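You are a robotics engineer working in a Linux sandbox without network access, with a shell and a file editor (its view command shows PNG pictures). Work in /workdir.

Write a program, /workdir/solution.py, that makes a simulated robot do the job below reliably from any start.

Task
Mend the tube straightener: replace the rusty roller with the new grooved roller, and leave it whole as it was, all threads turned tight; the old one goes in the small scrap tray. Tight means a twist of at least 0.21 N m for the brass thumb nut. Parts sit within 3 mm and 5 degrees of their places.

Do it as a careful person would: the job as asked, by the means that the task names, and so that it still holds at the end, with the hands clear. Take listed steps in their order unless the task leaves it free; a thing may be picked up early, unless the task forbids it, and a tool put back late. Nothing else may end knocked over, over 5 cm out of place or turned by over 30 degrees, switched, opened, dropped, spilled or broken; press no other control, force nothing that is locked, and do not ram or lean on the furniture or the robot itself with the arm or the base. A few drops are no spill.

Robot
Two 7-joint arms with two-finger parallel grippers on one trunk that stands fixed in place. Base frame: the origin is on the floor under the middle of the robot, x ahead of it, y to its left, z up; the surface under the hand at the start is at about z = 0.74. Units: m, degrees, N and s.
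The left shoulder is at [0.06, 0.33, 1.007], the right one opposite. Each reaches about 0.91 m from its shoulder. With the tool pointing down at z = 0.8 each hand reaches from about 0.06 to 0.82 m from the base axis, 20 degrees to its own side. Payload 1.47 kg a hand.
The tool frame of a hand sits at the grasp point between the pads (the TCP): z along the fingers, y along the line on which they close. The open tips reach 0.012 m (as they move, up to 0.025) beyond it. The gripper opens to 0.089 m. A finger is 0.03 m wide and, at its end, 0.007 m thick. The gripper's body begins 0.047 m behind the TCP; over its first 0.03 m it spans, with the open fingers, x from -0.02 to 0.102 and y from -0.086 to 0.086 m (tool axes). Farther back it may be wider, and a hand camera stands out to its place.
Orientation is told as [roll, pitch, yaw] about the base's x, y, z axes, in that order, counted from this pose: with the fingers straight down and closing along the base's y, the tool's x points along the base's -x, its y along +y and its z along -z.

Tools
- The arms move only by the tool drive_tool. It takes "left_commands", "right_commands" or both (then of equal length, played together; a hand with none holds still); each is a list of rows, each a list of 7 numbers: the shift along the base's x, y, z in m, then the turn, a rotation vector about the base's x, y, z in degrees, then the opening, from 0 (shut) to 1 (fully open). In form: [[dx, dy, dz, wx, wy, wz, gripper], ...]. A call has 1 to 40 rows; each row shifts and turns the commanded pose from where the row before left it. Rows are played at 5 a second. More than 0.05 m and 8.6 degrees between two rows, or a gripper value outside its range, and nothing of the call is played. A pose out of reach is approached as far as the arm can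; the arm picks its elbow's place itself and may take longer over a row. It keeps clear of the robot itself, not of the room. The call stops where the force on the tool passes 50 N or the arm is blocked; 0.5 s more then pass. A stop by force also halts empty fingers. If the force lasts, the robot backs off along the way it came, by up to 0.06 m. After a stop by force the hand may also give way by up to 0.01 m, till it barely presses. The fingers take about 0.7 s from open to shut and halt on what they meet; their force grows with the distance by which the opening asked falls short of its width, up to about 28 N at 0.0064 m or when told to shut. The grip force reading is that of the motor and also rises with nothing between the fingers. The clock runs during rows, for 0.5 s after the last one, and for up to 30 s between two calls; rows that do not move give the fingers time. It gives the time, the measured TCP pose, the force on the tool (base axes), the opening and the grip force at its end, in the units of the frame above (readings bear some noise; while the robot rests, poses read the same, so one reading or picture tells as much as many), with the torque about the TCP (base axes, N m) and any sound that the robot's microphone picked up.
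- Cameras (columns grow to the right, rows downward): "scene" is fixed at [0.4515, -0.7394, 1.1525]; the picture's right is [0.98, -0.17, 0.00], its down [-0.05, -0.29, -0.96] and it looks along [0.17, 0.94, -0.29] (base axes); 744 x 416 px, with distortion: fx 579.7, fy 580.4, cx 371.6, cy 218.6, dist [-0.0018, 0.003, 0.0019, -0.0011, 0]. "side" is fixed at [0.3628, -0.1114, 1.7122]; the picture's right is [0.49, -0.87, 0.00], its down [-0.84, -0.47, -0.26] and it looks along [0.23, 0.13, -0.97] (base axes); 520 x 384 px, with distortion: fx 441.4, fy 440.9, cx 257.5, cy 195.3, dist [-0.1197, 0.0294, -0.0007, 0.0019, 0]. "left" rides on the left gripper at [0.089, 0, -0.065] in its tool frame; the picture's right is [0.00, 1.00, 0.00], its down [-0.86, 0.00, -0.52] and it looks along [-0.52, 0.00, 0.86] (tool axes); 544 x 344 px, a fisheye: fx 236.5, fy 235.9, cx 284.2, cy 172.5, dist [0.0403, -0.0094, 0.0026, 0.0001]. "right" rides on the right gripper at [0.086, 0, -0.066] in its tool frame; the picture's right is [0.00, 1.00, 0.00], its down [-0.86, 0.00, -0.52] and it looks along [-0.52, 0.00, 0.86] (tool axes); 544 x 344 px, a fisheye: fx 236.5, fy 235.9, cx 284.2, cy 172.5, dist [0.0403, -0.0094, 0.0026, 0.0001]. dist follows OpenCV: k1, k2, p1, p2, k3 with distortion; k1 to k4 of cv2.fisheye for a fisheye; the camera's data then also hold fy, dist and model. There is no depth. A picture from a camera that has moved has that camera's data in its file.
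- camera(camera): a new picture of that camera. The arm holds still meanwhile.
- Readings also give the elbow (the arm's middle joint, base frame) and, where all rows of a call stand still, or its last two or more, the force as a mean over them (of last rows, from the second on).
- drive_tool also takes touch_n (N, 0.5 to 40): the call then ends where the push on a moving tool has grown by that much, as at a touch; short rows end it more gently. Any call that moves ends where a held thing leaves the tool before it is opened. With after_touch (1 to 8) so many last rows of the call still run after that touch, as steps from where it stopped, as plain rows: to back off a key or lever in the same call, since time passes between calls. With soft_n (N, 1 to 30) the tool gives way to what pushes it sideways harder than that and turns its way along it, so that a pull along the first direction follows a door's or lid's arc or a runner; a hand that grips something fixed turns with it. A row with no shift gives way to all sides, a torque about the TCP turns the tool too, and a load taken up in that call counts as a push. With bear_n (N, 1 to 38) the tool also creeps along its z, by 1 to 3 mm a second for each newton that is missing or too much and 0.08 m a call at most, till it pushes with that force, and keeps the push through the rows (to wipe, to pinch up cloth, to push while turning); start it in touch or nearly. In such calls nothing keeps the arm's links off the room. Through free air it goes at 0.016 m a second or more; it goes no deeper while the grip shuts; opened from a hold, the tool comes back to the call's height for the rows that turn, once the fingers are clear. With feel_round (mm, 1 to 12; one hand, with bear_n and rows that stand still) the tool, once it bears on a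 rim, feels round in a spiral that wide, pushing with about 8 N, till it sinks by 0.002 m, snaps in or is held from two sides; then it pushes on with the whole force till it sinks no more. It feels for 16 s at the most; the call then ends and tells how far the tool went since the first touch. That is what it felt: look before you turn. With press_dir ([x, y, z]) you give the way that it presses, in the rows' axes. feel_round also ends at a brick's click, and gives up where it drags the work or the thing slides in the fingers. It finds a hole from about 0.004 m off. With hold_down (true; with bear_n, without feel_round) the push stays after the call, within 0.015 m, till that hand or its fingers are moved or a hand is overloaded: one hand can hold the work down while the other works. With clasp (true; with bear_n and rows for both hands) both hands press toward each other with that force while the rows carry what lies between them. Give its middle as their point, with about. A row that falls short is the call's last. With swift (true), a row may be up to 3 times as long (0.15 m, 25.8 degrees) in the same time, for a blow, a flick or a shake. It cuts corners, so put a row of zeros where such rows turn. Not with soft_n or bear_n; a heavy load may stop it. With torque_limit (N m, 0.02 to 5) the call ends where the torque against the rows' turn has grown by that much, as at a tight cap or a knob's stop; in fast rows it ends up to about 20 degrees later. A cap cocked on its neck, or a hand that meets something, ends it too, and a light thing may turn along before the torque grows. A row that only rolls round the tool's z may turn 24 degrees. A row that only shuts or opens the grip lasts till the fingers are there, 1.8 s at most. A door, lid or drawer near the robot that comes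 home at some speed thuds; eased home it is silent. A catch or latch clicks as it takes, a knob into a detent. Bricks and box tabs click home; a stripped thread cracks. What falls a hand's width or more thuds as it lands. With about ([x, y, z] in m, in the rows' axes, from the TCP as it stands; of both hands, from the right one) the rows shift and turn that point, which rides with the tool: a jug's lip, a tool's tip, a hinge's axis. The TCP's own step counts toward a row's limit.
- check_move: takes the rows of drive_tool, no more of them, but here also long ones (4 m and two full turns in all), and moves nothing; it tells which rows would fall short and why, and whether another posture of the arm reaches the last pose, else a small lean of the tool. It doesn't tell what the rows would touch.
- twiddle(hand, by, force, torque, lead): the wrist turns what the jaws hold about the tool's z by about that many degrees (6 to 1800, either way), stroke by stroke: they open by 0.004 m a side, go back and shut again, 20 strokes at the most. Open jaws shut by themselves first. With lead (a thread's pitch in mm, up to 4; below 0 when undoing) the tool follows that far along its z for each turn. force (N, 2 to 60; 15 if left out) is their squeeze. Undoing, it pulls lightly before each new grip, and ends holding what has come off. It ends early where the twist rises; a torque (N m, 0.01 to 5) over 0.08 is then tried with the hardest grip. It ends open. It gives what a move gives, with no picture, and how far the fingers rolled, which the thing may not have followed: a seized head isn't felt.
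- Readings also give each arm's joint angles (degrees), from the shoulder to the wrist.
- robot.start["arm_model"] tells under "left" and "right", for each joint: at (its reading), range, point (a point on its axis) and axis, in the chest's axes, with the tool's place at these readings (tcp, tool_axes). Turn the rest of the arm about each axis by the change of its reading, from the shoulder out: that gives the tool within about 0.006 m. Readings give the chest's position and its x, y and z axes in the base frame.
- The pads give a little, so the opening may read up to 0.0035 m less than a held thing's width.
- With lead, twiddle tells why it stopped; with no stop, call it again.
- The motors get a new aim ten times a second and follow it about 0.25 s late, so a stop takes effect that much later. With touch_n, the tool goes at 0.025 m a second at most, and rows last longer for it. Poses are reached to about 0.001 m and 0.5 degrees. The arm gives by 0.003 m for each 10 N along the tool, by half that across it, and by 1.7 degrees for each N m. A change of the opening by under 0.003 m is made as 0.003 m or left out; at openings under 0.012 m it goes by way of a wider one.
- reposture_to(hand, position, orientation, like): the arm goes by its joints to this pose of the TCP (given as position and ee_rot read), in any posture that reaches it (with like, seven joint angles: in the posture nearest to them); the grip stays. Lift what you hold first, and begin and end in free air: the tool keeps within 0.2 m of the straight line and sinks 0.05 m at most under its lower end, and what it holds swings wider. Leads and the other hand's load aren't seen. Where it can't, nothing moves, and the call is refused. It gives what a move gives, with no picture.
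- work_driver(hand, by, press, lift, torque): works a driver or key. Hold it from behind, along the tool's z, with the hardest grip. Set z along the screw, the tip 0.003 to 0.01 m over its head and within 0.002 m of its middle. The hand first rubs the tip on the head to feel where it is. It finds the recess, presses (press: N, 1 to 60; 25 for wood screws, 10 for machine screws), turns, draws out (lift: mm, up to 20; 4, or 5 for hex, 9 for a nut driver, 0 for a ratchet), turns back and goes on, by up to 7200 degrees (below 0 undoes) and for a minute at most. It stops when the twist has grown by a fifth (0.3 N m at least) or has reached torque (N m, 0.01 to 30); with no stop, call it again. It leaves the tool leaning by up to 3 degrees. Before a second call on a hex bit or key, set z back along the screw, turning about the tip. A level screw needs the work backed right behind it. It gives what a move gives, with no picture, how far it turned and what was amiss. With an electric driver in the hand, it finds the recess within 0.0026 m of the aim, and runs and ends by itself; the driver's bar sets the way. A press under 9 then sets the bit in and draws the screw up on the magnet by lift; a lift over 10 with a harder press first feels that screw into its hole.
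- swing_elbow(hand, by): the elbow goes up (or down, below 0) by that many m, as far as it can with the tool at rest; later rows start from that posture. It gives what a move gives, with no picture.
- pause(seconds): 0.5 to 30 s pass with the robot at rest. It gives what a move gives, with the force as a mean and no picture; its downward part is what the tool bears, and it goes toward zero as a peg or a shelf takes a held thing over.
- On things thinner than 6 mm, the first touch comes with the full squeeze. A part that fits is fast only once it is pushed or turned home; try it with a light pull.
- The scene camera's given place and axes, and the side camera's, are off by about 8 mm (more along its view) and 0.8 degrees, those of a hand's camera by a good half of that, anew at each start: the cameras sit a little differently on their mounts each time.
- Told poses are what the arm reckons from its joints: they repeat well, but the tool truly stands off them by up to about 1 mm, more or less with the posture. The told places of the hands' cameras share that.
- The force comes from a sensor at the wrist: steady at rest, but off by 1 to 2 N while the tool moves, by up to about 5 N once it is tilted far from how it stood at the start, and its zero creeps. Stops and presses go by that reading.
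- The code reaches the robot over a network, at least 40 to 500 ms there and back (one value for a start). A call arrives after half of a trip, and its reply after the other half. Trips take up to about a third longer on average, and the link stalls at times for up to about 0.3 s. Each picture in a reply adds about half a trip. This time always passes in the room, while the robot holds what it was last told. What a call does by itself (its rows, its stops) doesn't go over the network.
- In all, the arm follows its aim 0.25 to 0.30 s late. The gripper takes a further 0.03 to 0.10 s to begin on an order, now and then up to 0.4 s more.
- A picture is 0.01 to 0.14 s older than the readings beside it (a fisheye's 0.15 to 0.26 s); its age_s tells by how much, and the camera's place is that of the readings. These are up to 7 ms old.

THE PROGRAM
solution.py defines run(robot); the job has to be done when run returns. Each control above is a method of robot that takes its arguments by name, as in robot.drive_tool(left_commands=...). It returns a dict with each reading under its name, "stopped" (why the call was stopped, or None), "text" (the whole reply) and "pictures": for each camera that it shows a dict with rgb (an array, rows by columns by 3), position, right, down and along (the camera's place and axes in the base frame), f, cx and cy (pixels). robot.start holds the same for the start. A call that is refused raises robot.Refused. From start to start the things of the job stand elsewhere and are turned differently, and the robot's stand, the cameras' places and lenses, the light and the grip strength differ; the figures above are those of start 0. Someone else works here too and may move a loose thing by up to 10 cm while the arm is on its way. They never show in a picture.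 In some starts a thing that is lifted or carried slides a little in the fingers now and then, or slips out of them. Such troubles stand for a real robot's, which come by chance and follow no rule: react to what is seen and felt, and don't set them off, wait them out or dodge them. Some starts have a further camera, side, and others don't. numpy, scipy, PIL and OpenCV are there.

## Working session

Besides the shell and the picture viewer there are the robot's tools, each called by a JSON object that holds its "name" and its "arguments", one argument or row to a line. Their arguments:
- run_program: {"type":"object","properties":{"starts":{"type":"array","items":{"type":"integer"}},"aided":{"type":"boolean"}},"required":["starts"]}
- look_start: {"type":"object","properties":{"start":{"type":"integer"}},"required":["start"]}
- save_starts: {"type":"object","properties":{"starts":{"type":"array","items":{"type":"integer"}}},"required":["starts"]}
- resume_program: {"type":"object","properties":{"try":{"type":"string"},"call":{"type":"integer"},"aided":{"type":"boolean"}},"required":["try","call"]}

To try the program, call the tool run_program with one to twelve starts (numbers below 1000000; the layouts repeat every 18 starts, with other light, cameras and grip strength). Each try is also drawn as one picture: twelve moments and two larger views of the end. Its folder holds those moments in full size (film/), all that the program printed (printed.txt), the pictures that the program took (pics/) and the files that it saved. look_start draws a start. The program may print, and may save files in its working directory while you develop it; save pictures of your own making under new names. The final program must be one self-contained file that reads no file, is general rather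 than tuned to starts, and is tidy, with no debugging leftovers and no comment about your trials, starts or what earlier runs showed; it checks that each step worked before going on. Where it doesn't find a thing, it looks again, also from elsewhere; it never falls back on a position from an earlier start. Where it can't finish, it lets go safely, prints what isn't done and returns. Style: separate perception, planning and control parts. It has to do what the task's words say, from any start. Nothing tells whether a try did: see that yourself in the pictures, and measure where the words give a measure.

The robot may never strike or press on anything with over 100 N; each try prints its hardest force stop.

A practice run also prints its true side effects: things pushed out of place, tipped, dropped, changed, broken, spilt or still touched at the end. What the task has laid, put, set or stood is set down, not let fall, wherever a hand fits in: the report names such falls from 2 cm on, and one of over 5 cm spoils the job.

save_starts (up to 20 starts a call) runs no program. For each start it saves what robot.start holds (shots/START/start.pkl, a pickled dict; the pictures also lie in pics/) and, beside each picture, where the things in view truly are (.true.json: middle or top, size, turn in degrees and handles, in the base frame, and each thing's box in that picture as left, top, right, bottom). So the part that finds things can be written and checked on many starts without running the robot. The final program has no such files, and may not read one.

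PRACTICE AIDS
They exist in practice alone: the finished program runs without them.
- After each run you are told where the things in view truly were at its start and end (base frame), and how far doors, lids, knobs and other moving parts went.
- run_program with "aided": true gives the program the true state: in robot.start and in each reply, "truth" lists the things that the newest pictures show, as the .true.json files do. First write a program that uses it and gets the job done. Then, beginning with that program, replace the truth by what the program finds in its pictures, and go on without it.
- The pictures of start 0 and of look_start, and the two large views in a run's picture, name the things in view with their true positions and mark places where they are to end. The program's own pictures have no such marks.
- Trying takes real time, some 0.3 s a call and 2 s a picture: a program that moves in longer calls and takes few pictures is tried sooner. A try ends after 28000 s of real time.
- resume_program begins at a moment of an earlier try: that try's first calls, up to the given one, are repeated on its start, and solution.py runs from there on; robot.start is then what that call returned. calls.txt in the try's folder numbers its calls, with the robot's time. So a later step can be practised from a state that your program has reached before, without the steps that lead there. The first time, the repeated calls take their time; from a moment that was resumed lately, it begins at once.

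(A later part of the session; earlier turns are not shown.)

View /workdir/view/a.png

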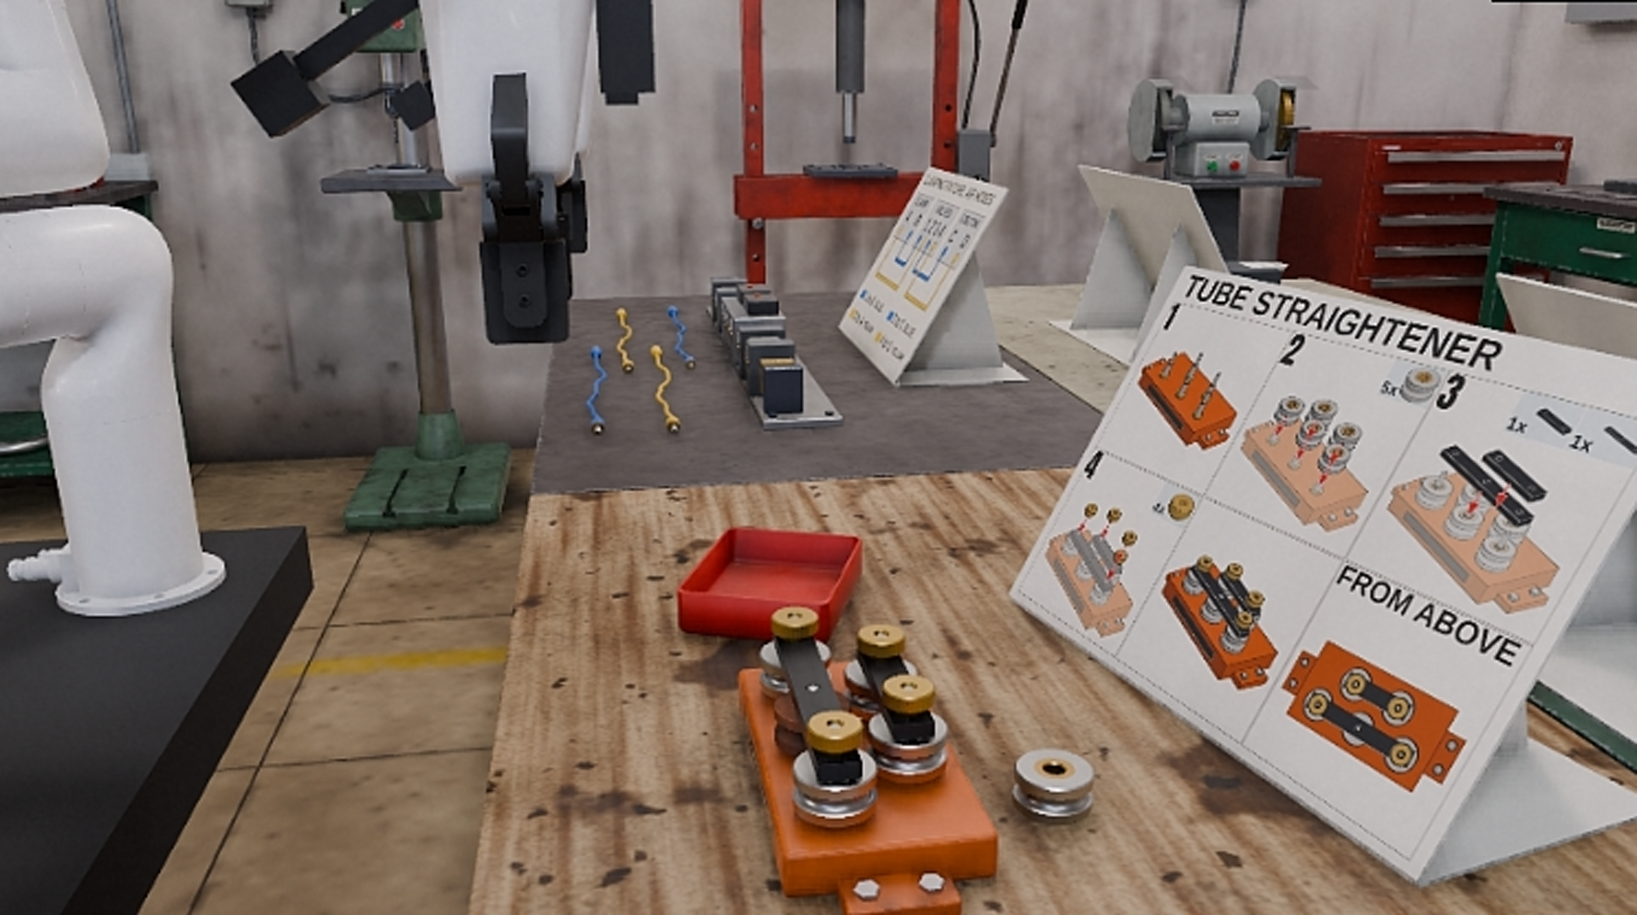

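```bash
cd /workdir; python3 -c "
import cv2,numpy as np
for cam,cols,sc in [('right',3,1),('left',3,1),('side',3,1),('scene',3,0.75)]:
  for part in (0,1):
    ims=[cv2.imread(f'shots/{n}/pics/000_{cam}.png') for n in range(part*9,part*9+9)]
    ims=[cv2.resize(i,None,fx=sc,fy=sc,interpolation=cv2.INTER_AREA) for i in ims]
    for k,i in enumerate(ims): cv2.putText(i,str(part*9+k),(5,25),0,1,(0,255,0),2)
    cv2.imwrite(f'view/m_{cam}{part}.png',np.vstack([np.hstack(ims[r*cols:r*cols+cols]) for r in range(3)]))
"
```

```text
(no output)
```

View /workdir/view/m_right0.png

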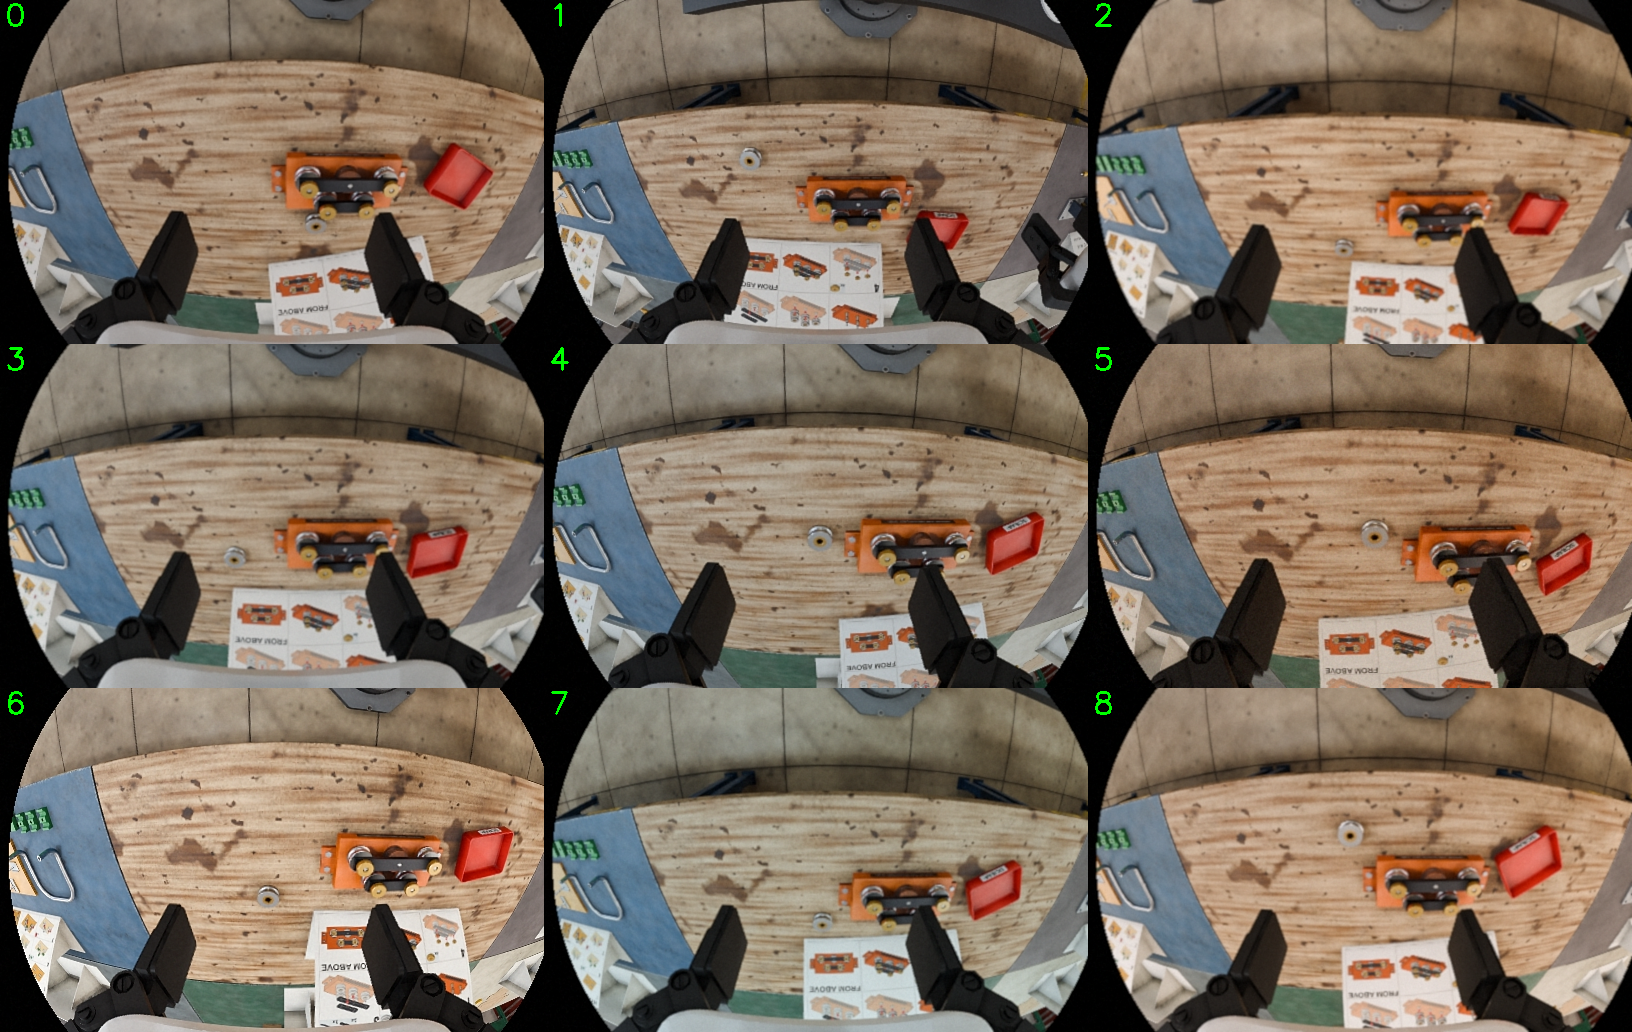

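View /workdir/view/m_side1.png

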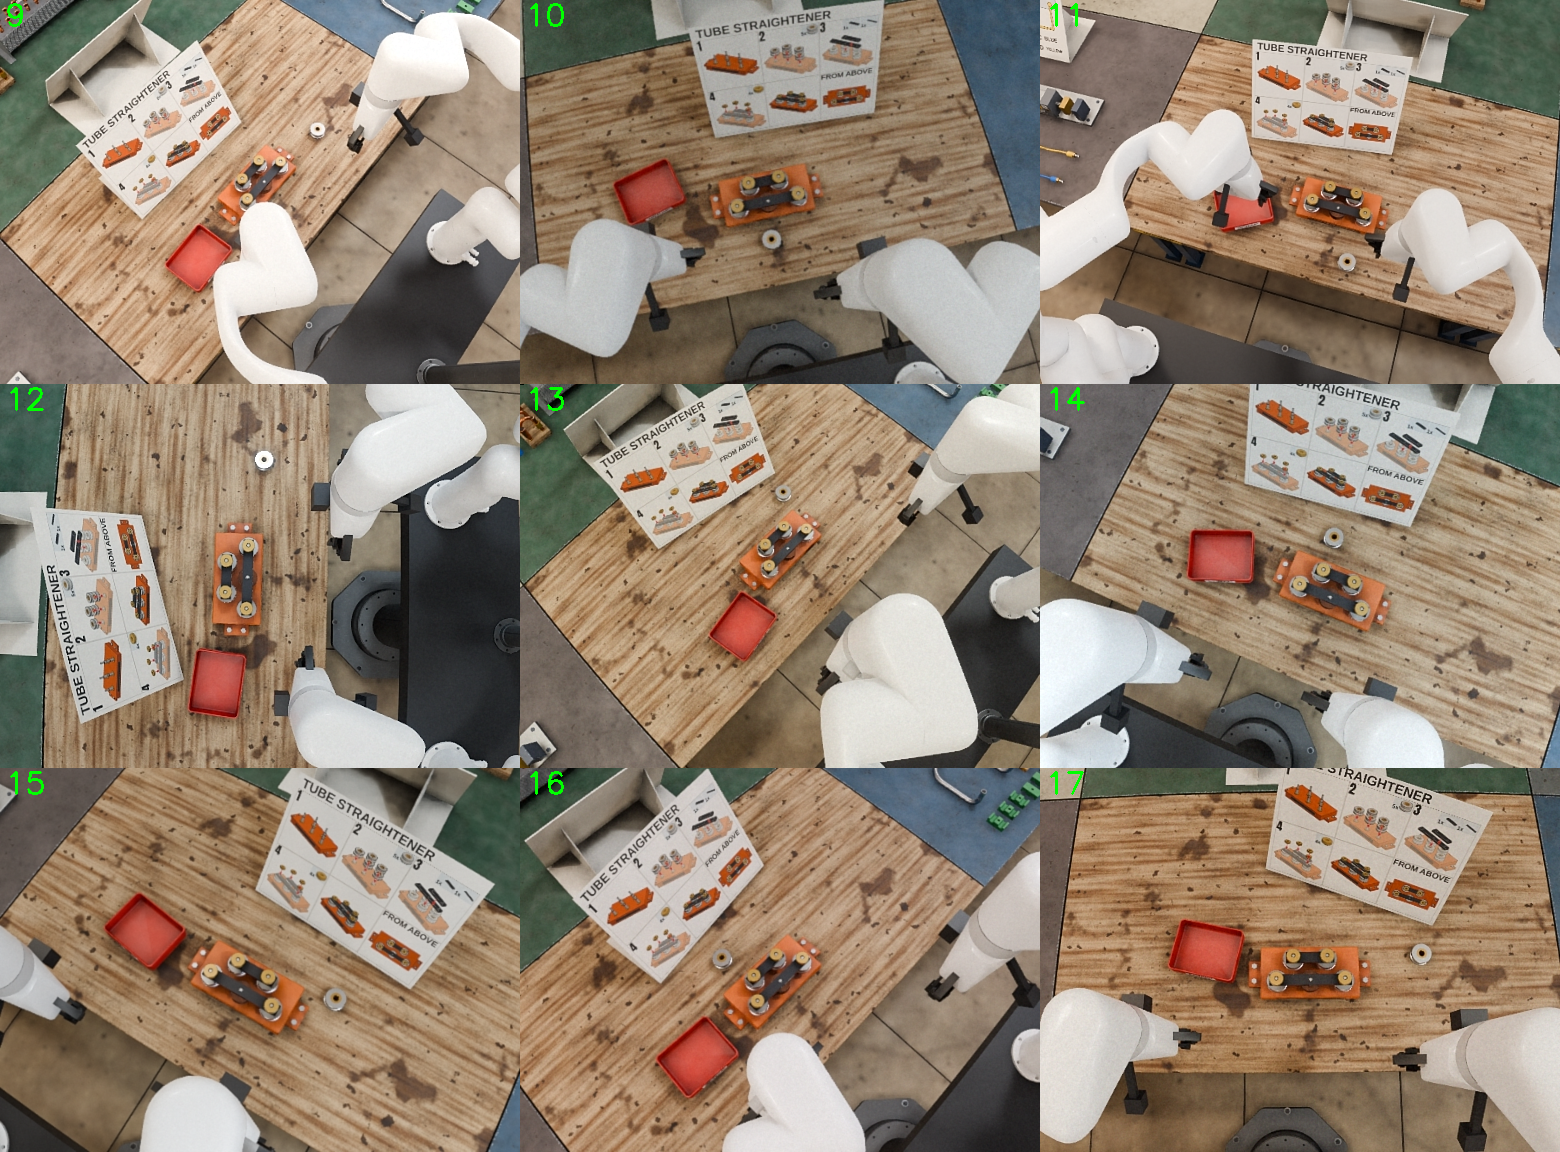

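```bash
cd /workdir; mkdir -p dev; cat > dev/explib.py <<'E'
import numpy as np, pickle, math
from scipy.spatial.transform import Rotation as Rot
R0=np.diag([-1.,1,-1])
def rot(rpy): return Rot.from_euler('xyz',rpy,degrees=True)
class H:
    def __init__(s,robot,side):
        s.r=robot; s.side=side; s.last=robot.start; s.g=min(1,s.gap/0.089)
    @property
    def p(s): return np.array(s.last[s.side+'_position'])
    @property
    def e(s): return np.array(s.last[s.side+'_ee_rot'])
    @property
    def f(s): return np.array(s.last[s.side+'_contact_force'])
    @property
    def gap(s): return s.last[s.side+'_finger_gap']
    def show(s,tag=''):
        l=s.last; k=s.side+'_'
        print(tag,'t',l['time_s'],'p',l[k+'position'],'e',l[k+'ee_rot'],'F',l[k+'contact_force'],'M',l[k+'moment'],'gap',l[k+'finger_gap'],'gf',l[k+'grip_force'],'stop',l['stopped'])
    def rows(s,rows,**kw):
        s.last=s.r.drive_tool(**{s.side+'_commands':[list(map(float,r)) for r in rows]},**kw); return s.last
    def plan(s,p,e,g=None,step=0.04,astep=8,n=1):
        if g is not None: s.g=g
        d=np.array(p)-s.p; w=(rot(e)*rot(s.e).inv()).as_rotvec(degrees=True)
        n=max(n,math.ceil(np.linalg.norm(d)/step),math.ceil(np.linalg.norm(w)/astep))
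        return [[*(d/n),*(w/n),s.g]]*n
    def go(s,p,e,g=None,step=0.04,astep=8,n=1,**kw):
        return s.rows(s.plan(p,e,g,step,astep,n),**kw)
    def grip(s,g,n=1,**kw):
        s.g=g; return s.rows([[0,0,0,0,0,0,g]]*n,**kw)
    def pic(s):
        r=s.r.camera(camera=s.side); return r
E
cat > dev/e1.py <<'E'
def run(robot):
    h=H(robot,'right')
    print(robot.start.keys())
    T=robot.start['truth']; print(type(T), T if not isinstance(T,list) else T[:2])
    r=h.go([0.564,-0.074,0.95],[0,0,0]); print(r['text']); print(r.keys(), r['pictures'].keys())
    r=h.pic(); print(r['text']); print(r.keys())
    h.go([0.564,-0.074,0.87],[0,0,0]); h.show(); h.pic()
    h.go([0.564,-0.146,0.85],[0,0,0]); h.show(); h.pic()
    for tgt in ([0.767,0.023,0.765],[0.756,-0.108,0.765],[0.613,0.098,0.83]):
        r=robot.check_move(right_commands=[[*(np.array(tgt)-h.p).tolist(),0,0,0,1]]); print(r)
    h.go([0.564,-0.146,0.87],[0,0,90],g=0.45); h.show(); h.pic(); print(h.last['text'])
    h.go([0.564,-0.146,0.87],[0,0,0],g=0.45); h.show()
    h.go([0.564,-0.146,0.87],[0,0,-90],g=0.45); h.show(); h.pic(); print(h.last['text'])
    h.go([0.564,-0.146,0.87],[0,0,0],g=0.45); h.show()
    # tip length vs opening: touch table
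    h.go([0.45,-0.25,0.87],[0,0,0]); 
    for g in (1,0.65,0.52,0.45,0.33,0.27,0.0):
        h.go([0.45,-0.25,0.775],[0,0,0],g=g,n=4); h.show('above'); 
        h.pic()
        h.go([0.45,-0.25,0.745],[0,0,0],step=0.002,touch_n=3); h.show('touch %.2f'%g)
        h.go([0.45,-0.25,0.78],[0,0,0])
    print(h.last['text'])
E
cat dev/explib.py dev/e1.py > solution.py
```

```text
(no output)
```

{"name": "run_program", "arguments": {
  "starts": [0],
  "aided": true
}}

```text
start 0: the program ran to its end; ended at 57 s after 44 calls; force stops 0; side effects: none; picture: runs/002_start0/film.png
truly, at the start (base frame, m): grooved roller middle [0.564, -0.002, 0.783], turned -90.0 degrees; grooved roller middle [0.699, -0.118, 0.752], turned -36.0 degrees; grooved roller middle [0.564, -0.146, 0.783], turned -90.0 degrees; grooved roller middle [0.613, -0.038, 0.783], turned -90.0 degrees; grooved roller middle [0.613, -0.11, 0.783], turned -90.0 degrees; long tie bar middle [0.564, -0.074, 0.801], turned -90.0 degrees; short tie bar middle [0.613, -0.074, 0.801], turned -90.0 degrees; brass thumb nut middle [0.564, -0.002, 0.813], turned -90.0 degrees; brass thumb nut middle [0.564, -0.146, 0.813], turned -90.0 degrees; brass thumb nut middle [0.613, -0.038, 0.813], turned -90.0 degrees; brass thumb nut middle [0.613, -0.11, 0.813], turned -90.0 degrees; rusty roller middle [0.564, -0.074, 0.783], turned -90.0 degrees; strt scrap top [0.578, 0.206, 0.744], turned -112.0 degrees; small scrap tray middle [0.578, 0.206, 0.758], turned -112.0 degrees
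truly, at the end (base frame, m): grooved roller middle [0.564, -0.002, 0.783], turned -90.0 degrees; grooved roller middle [0.699, -0.118, 0.752], turned -36.0 degrees; grooved roller middle [0.564, -0.146, 0.783], turned -90.0 degrees; grooved roller middle [0.613, -0.038, 0.783], turned -90.0 degrees; grooved roller middle [0.613, -0.11, 0.783], turned -90.0 degrees; long tie bar middle [0.564, -0.074, 0.801], turned -90.0 degrees; short tie bar middle [0.613, -0.074, 0.801], turned -90.0 degrees; brass thumb nut middle [0.564, -0.002, 0.813], turned -90.0 degrees; brass thumb nut middle [0.564, -0.146, 0.813], turned -90.0 degrees; brass thumb nut middle [0.613, -0.038, 0.813], turned -90.0 degrees; brass thumb nut middle [0.613, -0.11, 0.813], turned -90.0 degrees; rusty roller middle [0.564, -0.074, 0.783], turned -90.0 degrees; strt scrap top [0.578, 0.206, 0.744], turned -112.0 degrees; small scrap tray middle [0.578, 0.206, 0.758], turned -112.0 degrees
ose now lies on the row's line, as far along as the tool got
above t 39.1 p [0.4501, -0.2504, 0.7748] e [0.1, 0.0, 0.0] F [0.0, -0.1, 0.1] M [0.02, 0.01, 0.0] gap 0.0395 gf 0.0 stop None
touch 0.45 t 41.5 p [0.4503, -0.2507, 0.764] e [0.0, 0.0, 0.1] F [-0.5, -0.1, 0.5] M [0.02, -0.05, 0.0] gap 0.0395 gf 0.1 stop stopped in row 7 (right hand): the force on the tool changed by as much as was asked; the commanded pose now lies on the row's line, as far along as the tool got
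above t 43.9 p [0.4502, -0.2507, 0.7746] e [-0.2, 0.0, -0.3] F [-0.1, 0.1, -0.3] M [-0.02, -0.01, 0.0] gap 0.0296 gf 0.0 stop None
touch 0.33 t 46.4 p [0.4501, -0.2506, 0.7648] e [-0.2, 0.0, -0.3] F [-0.2, -0.2, 0.6] M [-0.01, -0.02, -0.01] gap 0.0296 gf 0.1 stop stopped in row 7 (right hand): the force on the tool changed by as much as was asked; the commanded pose now lies on the row's line, as far along as the tool got
above t 48.8 p [0.4496, -0.2498, 0.7742] e [0.3, 0.0, 0.2] F [-0.2, 0.0, -0.3] M [0.0, -0.02, -0.01] gap 0.0237 gf 0.1 stop None
touch 0.27 t 51.2 p [0.4497, -0.2496, 0.7654] e [0.2, 0.0, -0.3] F [0.0, -0.1, 0.2] M [0.02, 0.02, 0.0] gap 0.0237 gf 0.0 stop stopped in row 7 (right hand): the force on the tool changed by as much as was asked; the commanded pose now lies on the row's line, as far along as the tool got
above t 53.6 p [0.4502, -0.2501, 0.7744] e [0.3, -0.1, 0.2] F [0.0, -0.1, 0.1] M [0.01, 0.0, 0.0] gap 0.0 gf 22.4 stop None
touch 0.00 t 56.0 p [0.4504, -0.2509, 0.7646] e [0.2, 0.0, 0.2] F [0.1, 0.1, 0.0] M [0.0, 0.02, 0.0] gap 0.0 gf 22.5 stop stopped in row 7 (right hand): the force on the tool changed by as much as was asked; the commanded pose now lies on the row's line, as far along as the tool got
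time_s: 56.9
left_position: [0.4283, 0.176, 1.0498]
left_ee_rot: [0.1, 0.0, 0.0]
left_contact_force: [-0.2, -0.1, -0.2]
left_moment: [0.01, -0.02, 0.0]
left_finger_gap: 0.0889
left_grip_force: 0.0
left_joint angles: [39.4, -16.0, -14.5, 119.3, -4.1, 76.3, -153.6]
left_elbow: [0.0441, 0.3601, 1.3029]
right_position: [0.4492, -0.2494, 0.7799]
right_ee_rot: [-0.2, 0.0, -0.3]
right_contact_force: [-0.7, -0.5, 0.2]
right_moment: [0.07, -0.1, -0.01]
right_finger_gap: 0.0
right_grip_force: 22.7
right_joint angles: [-71.9, 92.8, 94.1, 136.6, -89.0, 95.0, -115.1]
right_elbow: [0.2012, -0.5919, 0.997]
right joints allow a turn about the tool's z of: [290.0, -60.0]
chest position: [0.0, 0.0002, 1.0071]
chest axes: [[1.0, 0.0, 0.0001], [0.0, 1.0, 0.0], [-0.0001, 0.0, 1.0]]
```

```bash
cd /workdir; ls runs/002_start0 runs/002_start0/pics | head -60; cut -c1-700 runs/002_start0/printed.txt | grep -v '^left_' | head -120; head -20 runs/002_start0/calls.txt | cut -c1-200
```

```text
runs/002_start0:
calls.txt
film
film.png
pics
printed.txt
solution.py

runs/002_start0/pics:
000_left.json
000_left.png
000_right.json
000_right.png
000_scene.json
000_scene.png
000_side.json
000_side.png
002_right.json
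002_right.png
004_right.json
004_right.png
007_right.json
007_right.png
012_right.json
012_right.png
016_right.json
016_right.png
021_right.json
021_right.png
026_right.json
026_right.png
031_right.json
031_right.png
036_right.json
036_right.png
041_right.json
041_right.png
045_right.json
045_right.png
050_right.json
050_right.png
dict_keys(['stopped', 'text', 'time_s', 'left_position', 'left_ee_rot', 'left_contact_force', 'left_moment', 'left_finger_gap', 'left_grip_force', 'left_joint angles', 'left_elbow', 'right_position', 'right_ee_rot', 'right_contact_force', 'right_moment', 'right_finger_gap', 'right_grip_force', 'right_joint angles', 'right_elbow', 'chest position', 'chest axes', 'truth', 'pictures', 'arm_model'])
<class 'list'> [{'name': 'grooved roller', 'centre': [0.564, -0.002, 0.783], 'size': [0.046, 0.046, 0.024], 'yaw': -90.0, 'tilt': 0, 'foot_top_z': [0.771, 0.795]}, {'name': 'grooved roller', 'centre': [0.699, -0.118, 0.752], 'size': [0.046, 0.046, 0.024], 'yaw': -36.0, 'tilt': 0, 'foot_top_z': [0.74, 0.764]}]
time_s: 1.8
right_position: [0.5639, -0.0746, 0.9506]
right_ee_rot: [-0.1, 0.0, 0.0]
right_contact_force: [0.2, 0.1, -0.1]
right_moment: [-0.03, 0.02, -0.01]
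right_finger_gap: 0.0889
right_grip_force: 0.0
right_joint angles: [72.4, 30.0, -57.0, 94.2, 26.3, 70.4, -170.1]
right_elbow: [0.1539, -0.18, 1.2468]
right joints allow a turn about the tool's z of: [360.0, -10.0]
chest position: [0.0001, 0.0002, 1.0071]
chest axes: [[1.0, 0.0001, 0.0], [-0.0001, 1.0, 0.0], [0.0, 0.0, 1.0]]
dict_keys(['stopped', 'text', 'time_s', 'left_position', 'left_ee_rot', 'left_contact_force', 'left_moment', 'left_finger_gap', 'left_grip_force', 'left_joint angles', 'left_elbow', 'right_position', 'right_ee_rot', 'right_contact_force', 'right_moment', 'right_finger_gap', 'right_grip_force', 'right_joint angles', 'right_elbow', "right joints allow a turn about the tool's z of", 'chest position', 'chest axes', 'truth', 'pictures']) dict_keys([])
taken
dict_keys(['stopped', 'text', 'taken', 'truth', 'pictures'])
 t 3.4 p [0.5642, -0.0736, 0.87] e [0.0, -0.1, 0.0] F [0.1, -0.1, 0.2] M [0.01, 0.0, -0.01] gap 0.0889 gf 0.1 stop None
 t 5.6 p [0.5633, -0.1457, 0.8492] e [0.0, -0.2, 0.0] F [0.1, 0.1, -0.2] M [-0.01, 0.01, 0.0] gap 0.0889 gf 0.0 stop None
{'stopped': None, 'text': 'right hand would fall short: row 1 (row 1: the arm is stretched; short by 0.073 m and 0.0 degrees; no clear posture reaches the last pose from here)', 'right hand would fall short': 'row 1 (row 1: the arm is stretched; short by 0.073 m and 0.0 degrees; no clear posture reaches the last pose from here)', 'truth': [{'name': 'grooved roller', 'centre': [0.564, -0.002, 0.783], 'size': [0.046, 0.046, 0.024], 'yaw': -90.0, 'tilt': 0, 'foot_top_z': [0.771, 0.795]}, {'name': 'grooved roller', 'centre': [0.699, -0.118, 0.752], 'size': [0.046, 0.046, 0.024], 'yaw': -36.0, 'tilt': 0, 'foot_top_z': [0.74, 0.764]}, {'name': 'grooved roller', 'centre': [0.564, -0.146, 0.783], 's
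{'stopped': None, 'text': 'right hand would fall short: row 1 (row 1: the arm is stretched; short by 0.007 m and 0.0 degrees; no clear posture reaches the last pose from here; it does with the tool turned by [11.0, -11.0, 0.0] degrees about the base axes)', 'right hand would fall short': 'row 1 (row 1: the arm is stretched; short by 0.007 m and 0.0 degrees; no clear posture reaches the last pose from here; it does with the tool turned by [11.0, -11.0, 0.0] degrees about the base axes)', 'truth': [{'name': 'grooved roller', 'centre': [0.564, -0.002, 0.783], 'size': [0.046, 0.046, 0.024], 'yaw': -90.0, 'tilt': 0, 'foot_top_z': [0.771, 0.795]}, {'name': 'grooved roller', 'centre': [0.699, -0.11
{'stopped': None, 'text': 'every row is in reach', 'every row is in reach': '', 'truth': [{'name': 'grooved roller', 'centre': [0.564, -0.002, 0.783], 'size': [0.046, 0.046, 0.024], 'yaw': -90.0, 'tilt': 0, 'foot_top_z': [0.771, 0.795]}, {'name': 'grooved roller', 'centre': [0.699, -0.118, 0.752], 'size': [0.046, 0.046, 0.024], 'yaw': -36.0, 'tilt': 0, 'foot_top_z': [0.74, 0.764]}, {'name': 'grooved roller', 'centre': [0.564, -0.146, 0.783], 'size': [0.046, 0.046, 0.024], 'yaw': -90.0, 'tilt': 0, 'foot_top_z': [0.771, 0.795]}, {'name': 'grooved roller', 'centre': [0.613, -0.038, 0.783], 'size': [0.046, 0.046, 0.024], 'yaw': -90.0, 'tilt': 0, 'foot_top_z': [0.771, 0.795]}, {'name': 'grooved r
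 t 9.8 p [0.5642, -0.1455, 0.8631] e [-0.1, 0.2, 59.5] F [0.3, -0.1, 0.4] M [0.01, 0.05, -0.01] gap 0.0403 gf 0.0 stop None
time_s: 9.8
right_position: [0.5642, -0.1455, 0.8631]
right_ee_rot: [-0.1, 0.2, 59.5]
right_contact_force: [0.3, -0.1, 0.4]
right_moment: [0.01, 0.05, -0.01]
right_finger_gap: 0.0403
right_grip_force: 0.0
right_joint angles: [-39.9, 88.6, 103.7, 103.4, -85.4, 103.2, -175.3]
right_elbow: [0.317, -0.478, 1.027]
right hand out of reach, approached as far as the arm can: row 9 (row 9: joint 7 at its end (1 is at the shoulder); short by 0.002 m and 7.0 degrees)
right joints allow a turn about the tool's z of: [350.0, 0.0]
chest position: [0.0001, 0.0002, 1.0071]
chest axes: [[1.0, 0.0, 0.0], [0.0, 1.0, 0.0], [0.0, 0.0, 1.0]]
 t 13.2 p [0.5645, -0.1461, 0.8706] e [0.0, 0.0, -0.1] F [-0.1, 0.0, 0.0] M [0.01, -0.01, 0.0] gap 0.0403 gf 0.0 stop None
 t 16.3 p [0.5644, -0.1472, 0.8694] e [-0.1, -0.1, -90.0] F [0.0, -0.2, 0.2] M [0.03, 0.0, -0.01] gap 0.0403 gf 0.1 stop None
time_s: 16.3
right_position: [0.5644, -0.1472, 0.8694]
right_ee_rot: [-0.1, -0.1, -90.0]
right_contact_force: [0.0, -0.2, 0.2]
right_moment: [0.03, 0.0, -0.01]
right_finger_gap: 0.0403
right_grip_force: 0.1
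right_joint angles: [-40.9, 84.1, 101.4, 103.2, -81.5, 99.8, -26.4]
right_elbow: [0.313, -0.481, 1.0478]
right joints allow a turn about the tool's z of: [200.0, -140.0]
chest position: [0.0001, 0.0002, 1.0071]
chest axes: [[1.0, 0.0, 0.0], [0.0, 1.0, 0.0], [0.0, 0.0, 1.0]]
 t 19.7 p [0.5648, -0.1456, 0.8706] e [0.2, 0.0, 0.0] F [0.0, 0.0, 0.1] M [-0.01, -0.01, 0.0] gap 0.0403 gf 0.0 stop None
above t 22.9 p [0.4495, -0.2497, 0.7745] e [-0.4, 0.2, 0.1] F [-0.4, -0.1, -0.1] M [0.01, -0.05, 0.0] gap 0.0889 gf 0.0 stop None
touch 1.00 t 26.5 p [0.4508, -0.2503, 0.7524] e [0.1, 0.0, 0.0] F [-0.1, -0.2, 0.4] M [0.01, -0.05, 0.01] gap 0.0889 gf 0.2 stop stopped in row 13 (right hand): the force on the tool changed by as much as was asked; the commanded pose now lies on the row's line, as far along as the tool got
above t 28.9 p [0.4501, -0.2507, 0.7746] e [0.1, 0.1, 0.1] F [0.2, 0.2, 0.0] M [-0.03, 0.04, 0.0] gap 0.0577 gf 0.0 stop None
touch 0.65 t 31.7 p [0.4501, -0.2509, 0.7615] e [0.1, 0.0, 0.1] F [-0.2, 0.0, 0.5] M [0.01, 0.0, -0.01] gap 0.0577 gf 0.2 stop stopped in row 9 (right hand): the force on the tool changed by as much as was asked; the commanded pose now lies on the row's line, as far along as the tool got
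above t 34.1 p [0.4503, -0.2501, 0.775] e [0.1, 0.0, 0.1] F [0.1, -0.2, -0.2] M [0.03, 0.02, 0.0] gap 0.0455 gf 0.1 stop None
touch 0.52 t 36.7 p [0.4506, -0.25, 0.7635] e [0.0, 0.0, 0.0] F [0.0, -0.2, 0.4] M [0.0, 0.03, -0.01] gap 0.046 gf 0.2 stop stopped in row 8 (right hand): the force on the tool changed by as much as was asked; the commanded pose now lies on the row's line, as far along as the tool got
above t 39.1 p [0.4501, -0.2504, 0.7748] e [0.1, 0.0, 0.0] F [0.0, -0.1, 0.1] M [0.02, 0.01, 0.0] gap 0.0395 gf 0.0 stop None
touch 0.45 t 41.5 p [0.4503, -0.2507, 0.764] e [0.0, 0.0, 0.1] F [-0.5, -0.1, 0.5] M [0.02, -0.05, 0.0] gap 0.0395 gf 0.1 stop stopped in row 7 (right hand): the force on the tool changed by as much as was asked; the commanded pose now lies on the row's line, as far along as the tool got
above t 43.9 p [0.4502, -0.2507, 0.7746] e [-0.2, 0.0, -0.3] F [-0.1, 0.1, -0.3] M [-0.02, -0.01, 0.0] gap 0.0296 gf 0.0 stop None
touch 0.33 t 46.4 p [0.4501, -0.2506, 0.7648] e [-0.2, 0.0, -0.3] F [-0.2, -0.2, 0.6] M [-0.01, -0.02, -0.01] gap 0.0296 gf 0.1 stop stopped in row 7 (right hand): the force on the tool changed by as much as was asked; the commanded pose now lies on the row's line, as far along as the tool got
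above t 48.8 p [0.4496, -0.2498, 0.7742] e [0.3, 0.0, 0.2] F [-0.2, 0.0, -0.3] M [0.0, -0.02, -0.01] gap 0.0237 gf 0.1 stop None
touch 0.27 t 51.2 p [0.4497, -0.2496, 0.7654] e [0.2, 0.0, -0.3] F [0.0, -0.1, 0.2] M [0.02, 0.02, 0.0] gap 0.0237 gf 0.0 stop stopped in row 7 (right hand): the force on the tool changed by as much as was asked; the commanded pose now lies on the row's line, as far along as the tool got
above t 53.6 p [0.4502, -0.2501, 0.7744] e [0.3, -0.1, 0.2] F [0.0, -0.1, 0.1] M [0.01, 0.0, 0.0] gap 0.0 gf 22.4 stop None
touch 0.00 t 56.0 p [0.4504, -0.2509, 0.7646] e [0.2, 0.0, 0.2] F [0.1, 0.1, 0.0] M [0.0, 0.02, 0.0] gap 0.0 gf 22.5 stop stopped in row 7 (right hand): the force on the tool changed by as much as was asked; the commanded pose now lies on the row's line, as far along as the tool got
time_s: 56.9
right_position: [0.4492, -0.2494, 0.7799]
right_ee_rot: [-0.2, 0.0, -0.3]
right_contact_force: [-0.7, -0.5, 0.2]
right_moment: [0.07, -0.1, -0.01]
right_finger_gap: 0.0
right_grip_force: 22.7
right_joint angles: [-71.9, 92.8, 94.1, 136.6, -89.0, 95.0, -115.1]
right_elbow: [0.2012, -0.5919, 0.997]
right joints allow a turn about the tool's z of: [290.0, -60.0]
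chest position: [0.0, 0.0002, 1.0071]
chest axes: [[1.0, 0.0, 0.0001], [0.0, 1.0, 0.0], [-0.0001, 0.0, 1.0]]
1 1.8 s drive_tool
2 2.0 s camera
3 3.4 s drive_tool
4 3.6 s camera
5 5.6 s drive_tool
6 5.8 s camera
7 6.1 s check_move
8 6.3 s check_move
9 6.5 s check_move
10 9.8 s drive_tool
11 10.0 s camera
12 13.2 s drive_tool
13 16.3 s drive_tool
14 16.5 s camera
15 19.7 s drive_tool
16 21.4 s drive_tool
17 22.9 s drive_tool
18 23.1 s camera
19 26.5 s drive_tool
20 27.4 s drive_tool
```

```bash
cd /workdir; cat > dev/mont.py <<'E'
import cv2,numpy as np,sys
# usage: mont.py out scale cols [crop x0,y0,x1,y1] files...
out,sc,cols=sys.argv[1],float(sys.argv[2]),int(sys.argv[3]); fs=sys.argv[4:]
crop=None
if fs[0].count(',')==3: crop=list(map(int,fs[0].split(','))); fs=fs[1:]
ims=[]
for f in fs:
    i=cv2.imread(f)
    if crop: i=i[crop[1]:crop[3],crop[0]:crop[2]]
    i=cv2.resize(i,None,fx=sc,fy=sc,interpolation=cv2.INTER_CUBIC if sc>1 else cv2.INTER_AREA)
    cv2.putText(i,f.split('/')[-1][:-4],(5,18),0,0.55,(0,255,0),1); ims.append(i)
h=max(i.shape[0] for i in ims); w=max(i.shape[1] for i in ims)
ims=[cv2.copyMakeBorder(i,0,h-i.shape[0],0,w-i.shape[1],0) for i in ims]
while len(ims)%cols: ims.append(np.zeros_like(ims[0]))
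cv2.imwrite(out,np.vstack([np.hstack(ims[r:r+cols]) for r in range(0,len(ims),cols)]))
E
P=runs/002_start0/pics; python3 dev/mont.py view/a.png 1.6 2 $P/004_right.png $P/007_right.png $P/012_right.png $P/016_right.png
```

```text
(no output)
```

View /workdir/view/a.png

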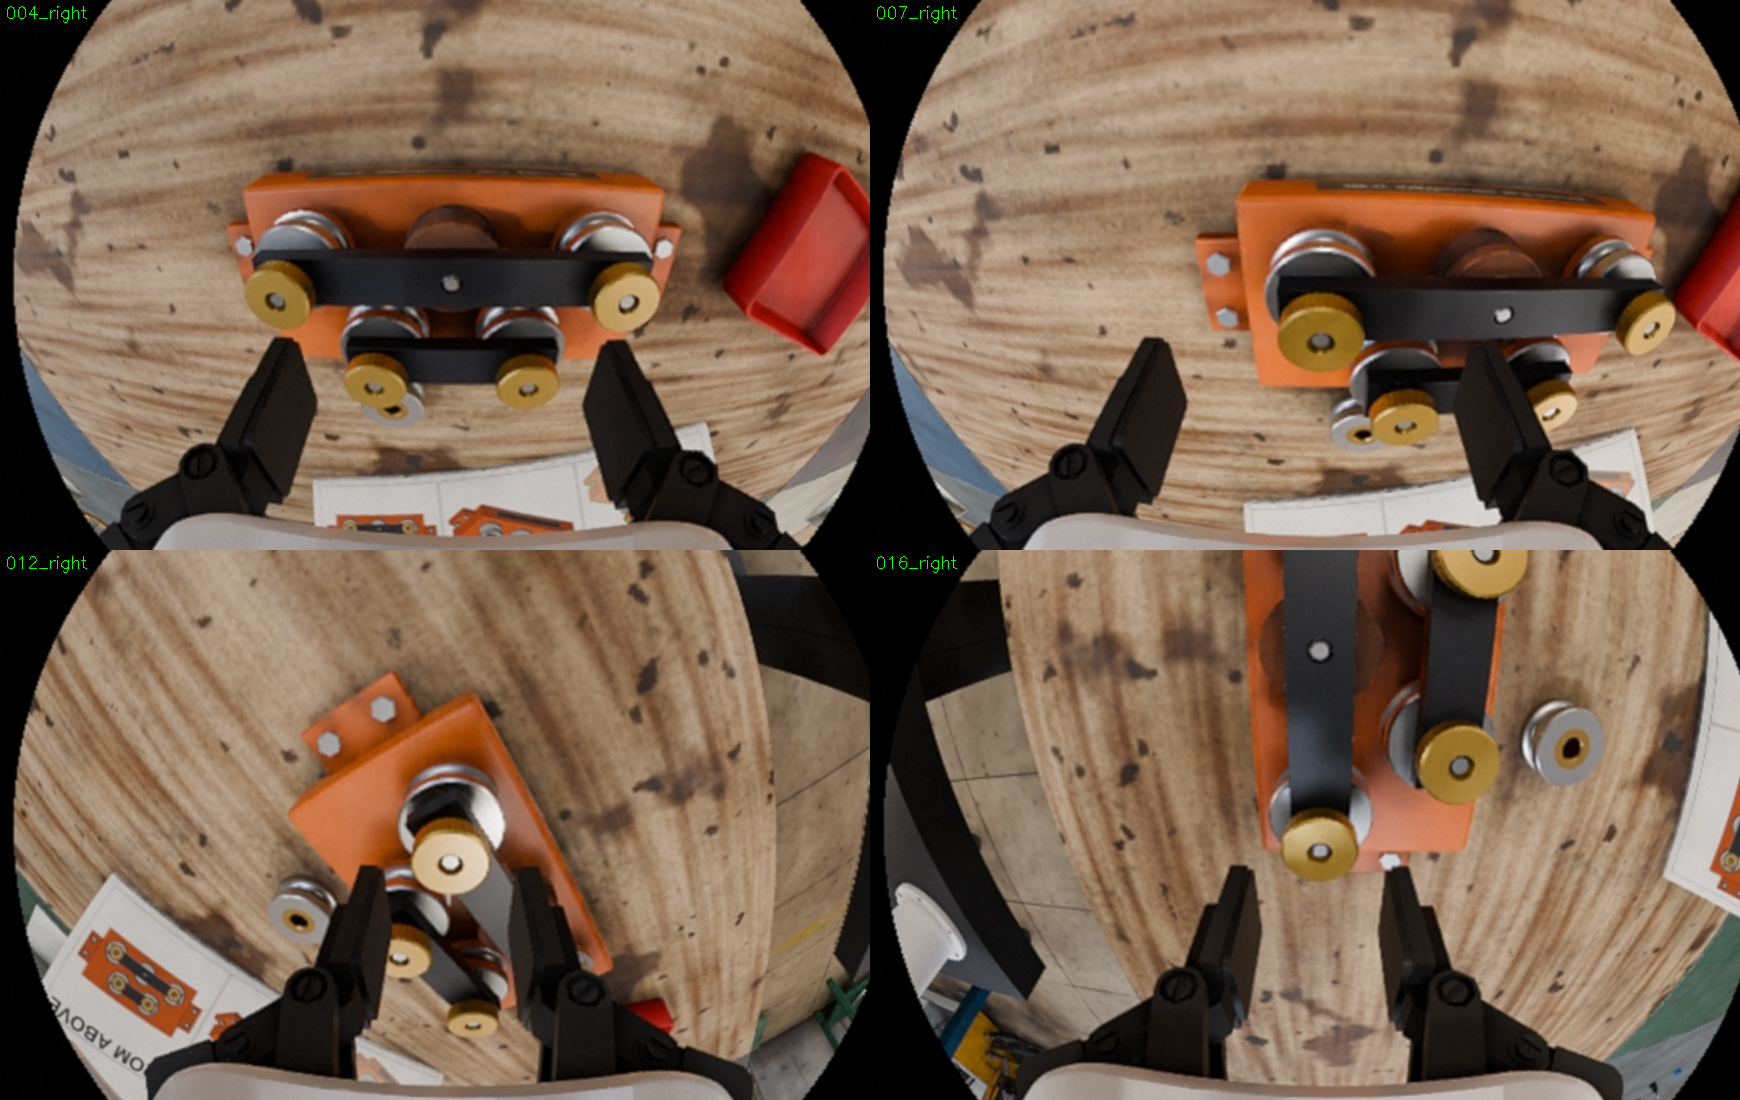

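```bash
cd /workdir; cat > dev/explib.py <<'E'
import numpy as np, pickle, math
from scipy.spatial.transform import Rotation as Rot
R0=np.diag([-1.,1,-1])
def rot(rpy): return Rot.from_euler('xyz',rpy,degrees=True)
def extra(r):
    skip=('time_s','left_','right_','chest')
    return ' | '.join(l for l in r['text'].split('\n') if not l.startswith(skip))
class H:
    def __init__(s,robot,side):
        s.r=robot; s.side=side; s.last=robot.start
        if side+'_position' not in s.last: s.last=robot.pause(seconds=0.5)
        s.g=min(1,s.gap/0.089) if s.last[side+'_grip_force']<5 else 0; s.sync()
    def sync(s): s.cp=s.p; s.cr=rot(s.e)
    @property
    def p(s): return np.array(s.last[s.side+'_position'])
    @property
    def e(s): return np.array(s.last[s.side+'_ee_rot'])
    @property
    def f(s): return np.array(s.last[s.side+'_contact_force'])
    @property
    def gap(s): return s.last[s.side+'_finger_gap']
    def show(s,tag=''):
        l=s.last; k=s.side+'_'
        print(tag,'t',l['time_s'],'p',l[k+'position'],'e',l[k+'ee_rot'],'F',l[k+'contact_force'],'M',l[k+'moment'],'gap',l[k+'finger_gap'],'gf',l[k+'grip_force'],'|',extra(l).replace("joints allow a turn about the tool's z of",''))
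    def rows(s,rows,**kw):
        s.last=s.r.drive_tool(**{s.side+'_commands':[list(map(float,r)) for r in rows]},**kw)
        for r in rows: s.cp=s.cp+np.array(r[:3]); s.cr=Rot.from_rotvec(r[3:6],degrees=True)*s.cr
        if s.last['stopped'] or 'out of reach' in s.last['text'] or 'bear_n' in kw or 'soft_n' in kw: s.sync()
        return s.last
    def plan(s,p,e,g=None,step=0.04,astep=8,n=1):
        if g is not None: s.g=g
        d=np.array(p)-s.cp; w=(rot(e)*s.cr.inv()).as_rotvec(degrees=True)
        n=max(n,math.ceil(np.linalg.norm(d)/step),math.ceil(np.linalg.norm(w)/astep))
        return [[*(d/n),*(w/n),s.g]]*n
    def go(s,p,e,g=None,step=0.04,astep=8,n=1,**kw):
        return s.rows(s.plan(p,e,g,step,astep,n),**kw)
    def by(s,d,**kw): return s.go(s.cp+np.array(d),s.cr.as_euler('xyz',degrees=True),**kw)
    def grip(s,g,n=1,**kw):
        s.g=g; return s.rows([[0,0,0,0,0,0,g]]*n,**kw)
    def call(s,name,**kw):
        s.last=getattr(s.r,name)(**kw); 
        if name!='pause': s.sync()
        return s.last
    def pic(s):
        r=s.r.camera(camera=s.side); s.T=r.get('truth'); return r
    def tr(s,name):
        print('   truth',[(t['centre'],t['yaw'],t['tilt']) for t in s.T if t['name']==name])
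E
cat > dev/e1.py <<'E'
def run(robot):
    h=H(robot,'right')
    h.go([0.564,-0.146,0.87],[0,0,-30],g=0.5); h.show()
    h.go([0.564,-0.146,0.834],[0,0,-30],step=0.01); h.show(); h.pic()
    h.grip(0); h.show('grip'); h.pic()
    h.call('pause',seconds=1); h.show('pause')
    for i in range(6):
        h.call('twiddle',hand='right',by=-360,force=25,lead=-1.0); h.show('tw'); h.pic(); h.tr('brass thumb nut')
        print(h.last['right_joint angles'])
E
cat dev/explib.py dev/e1.py > solution.py
```

```text
(no output)
```

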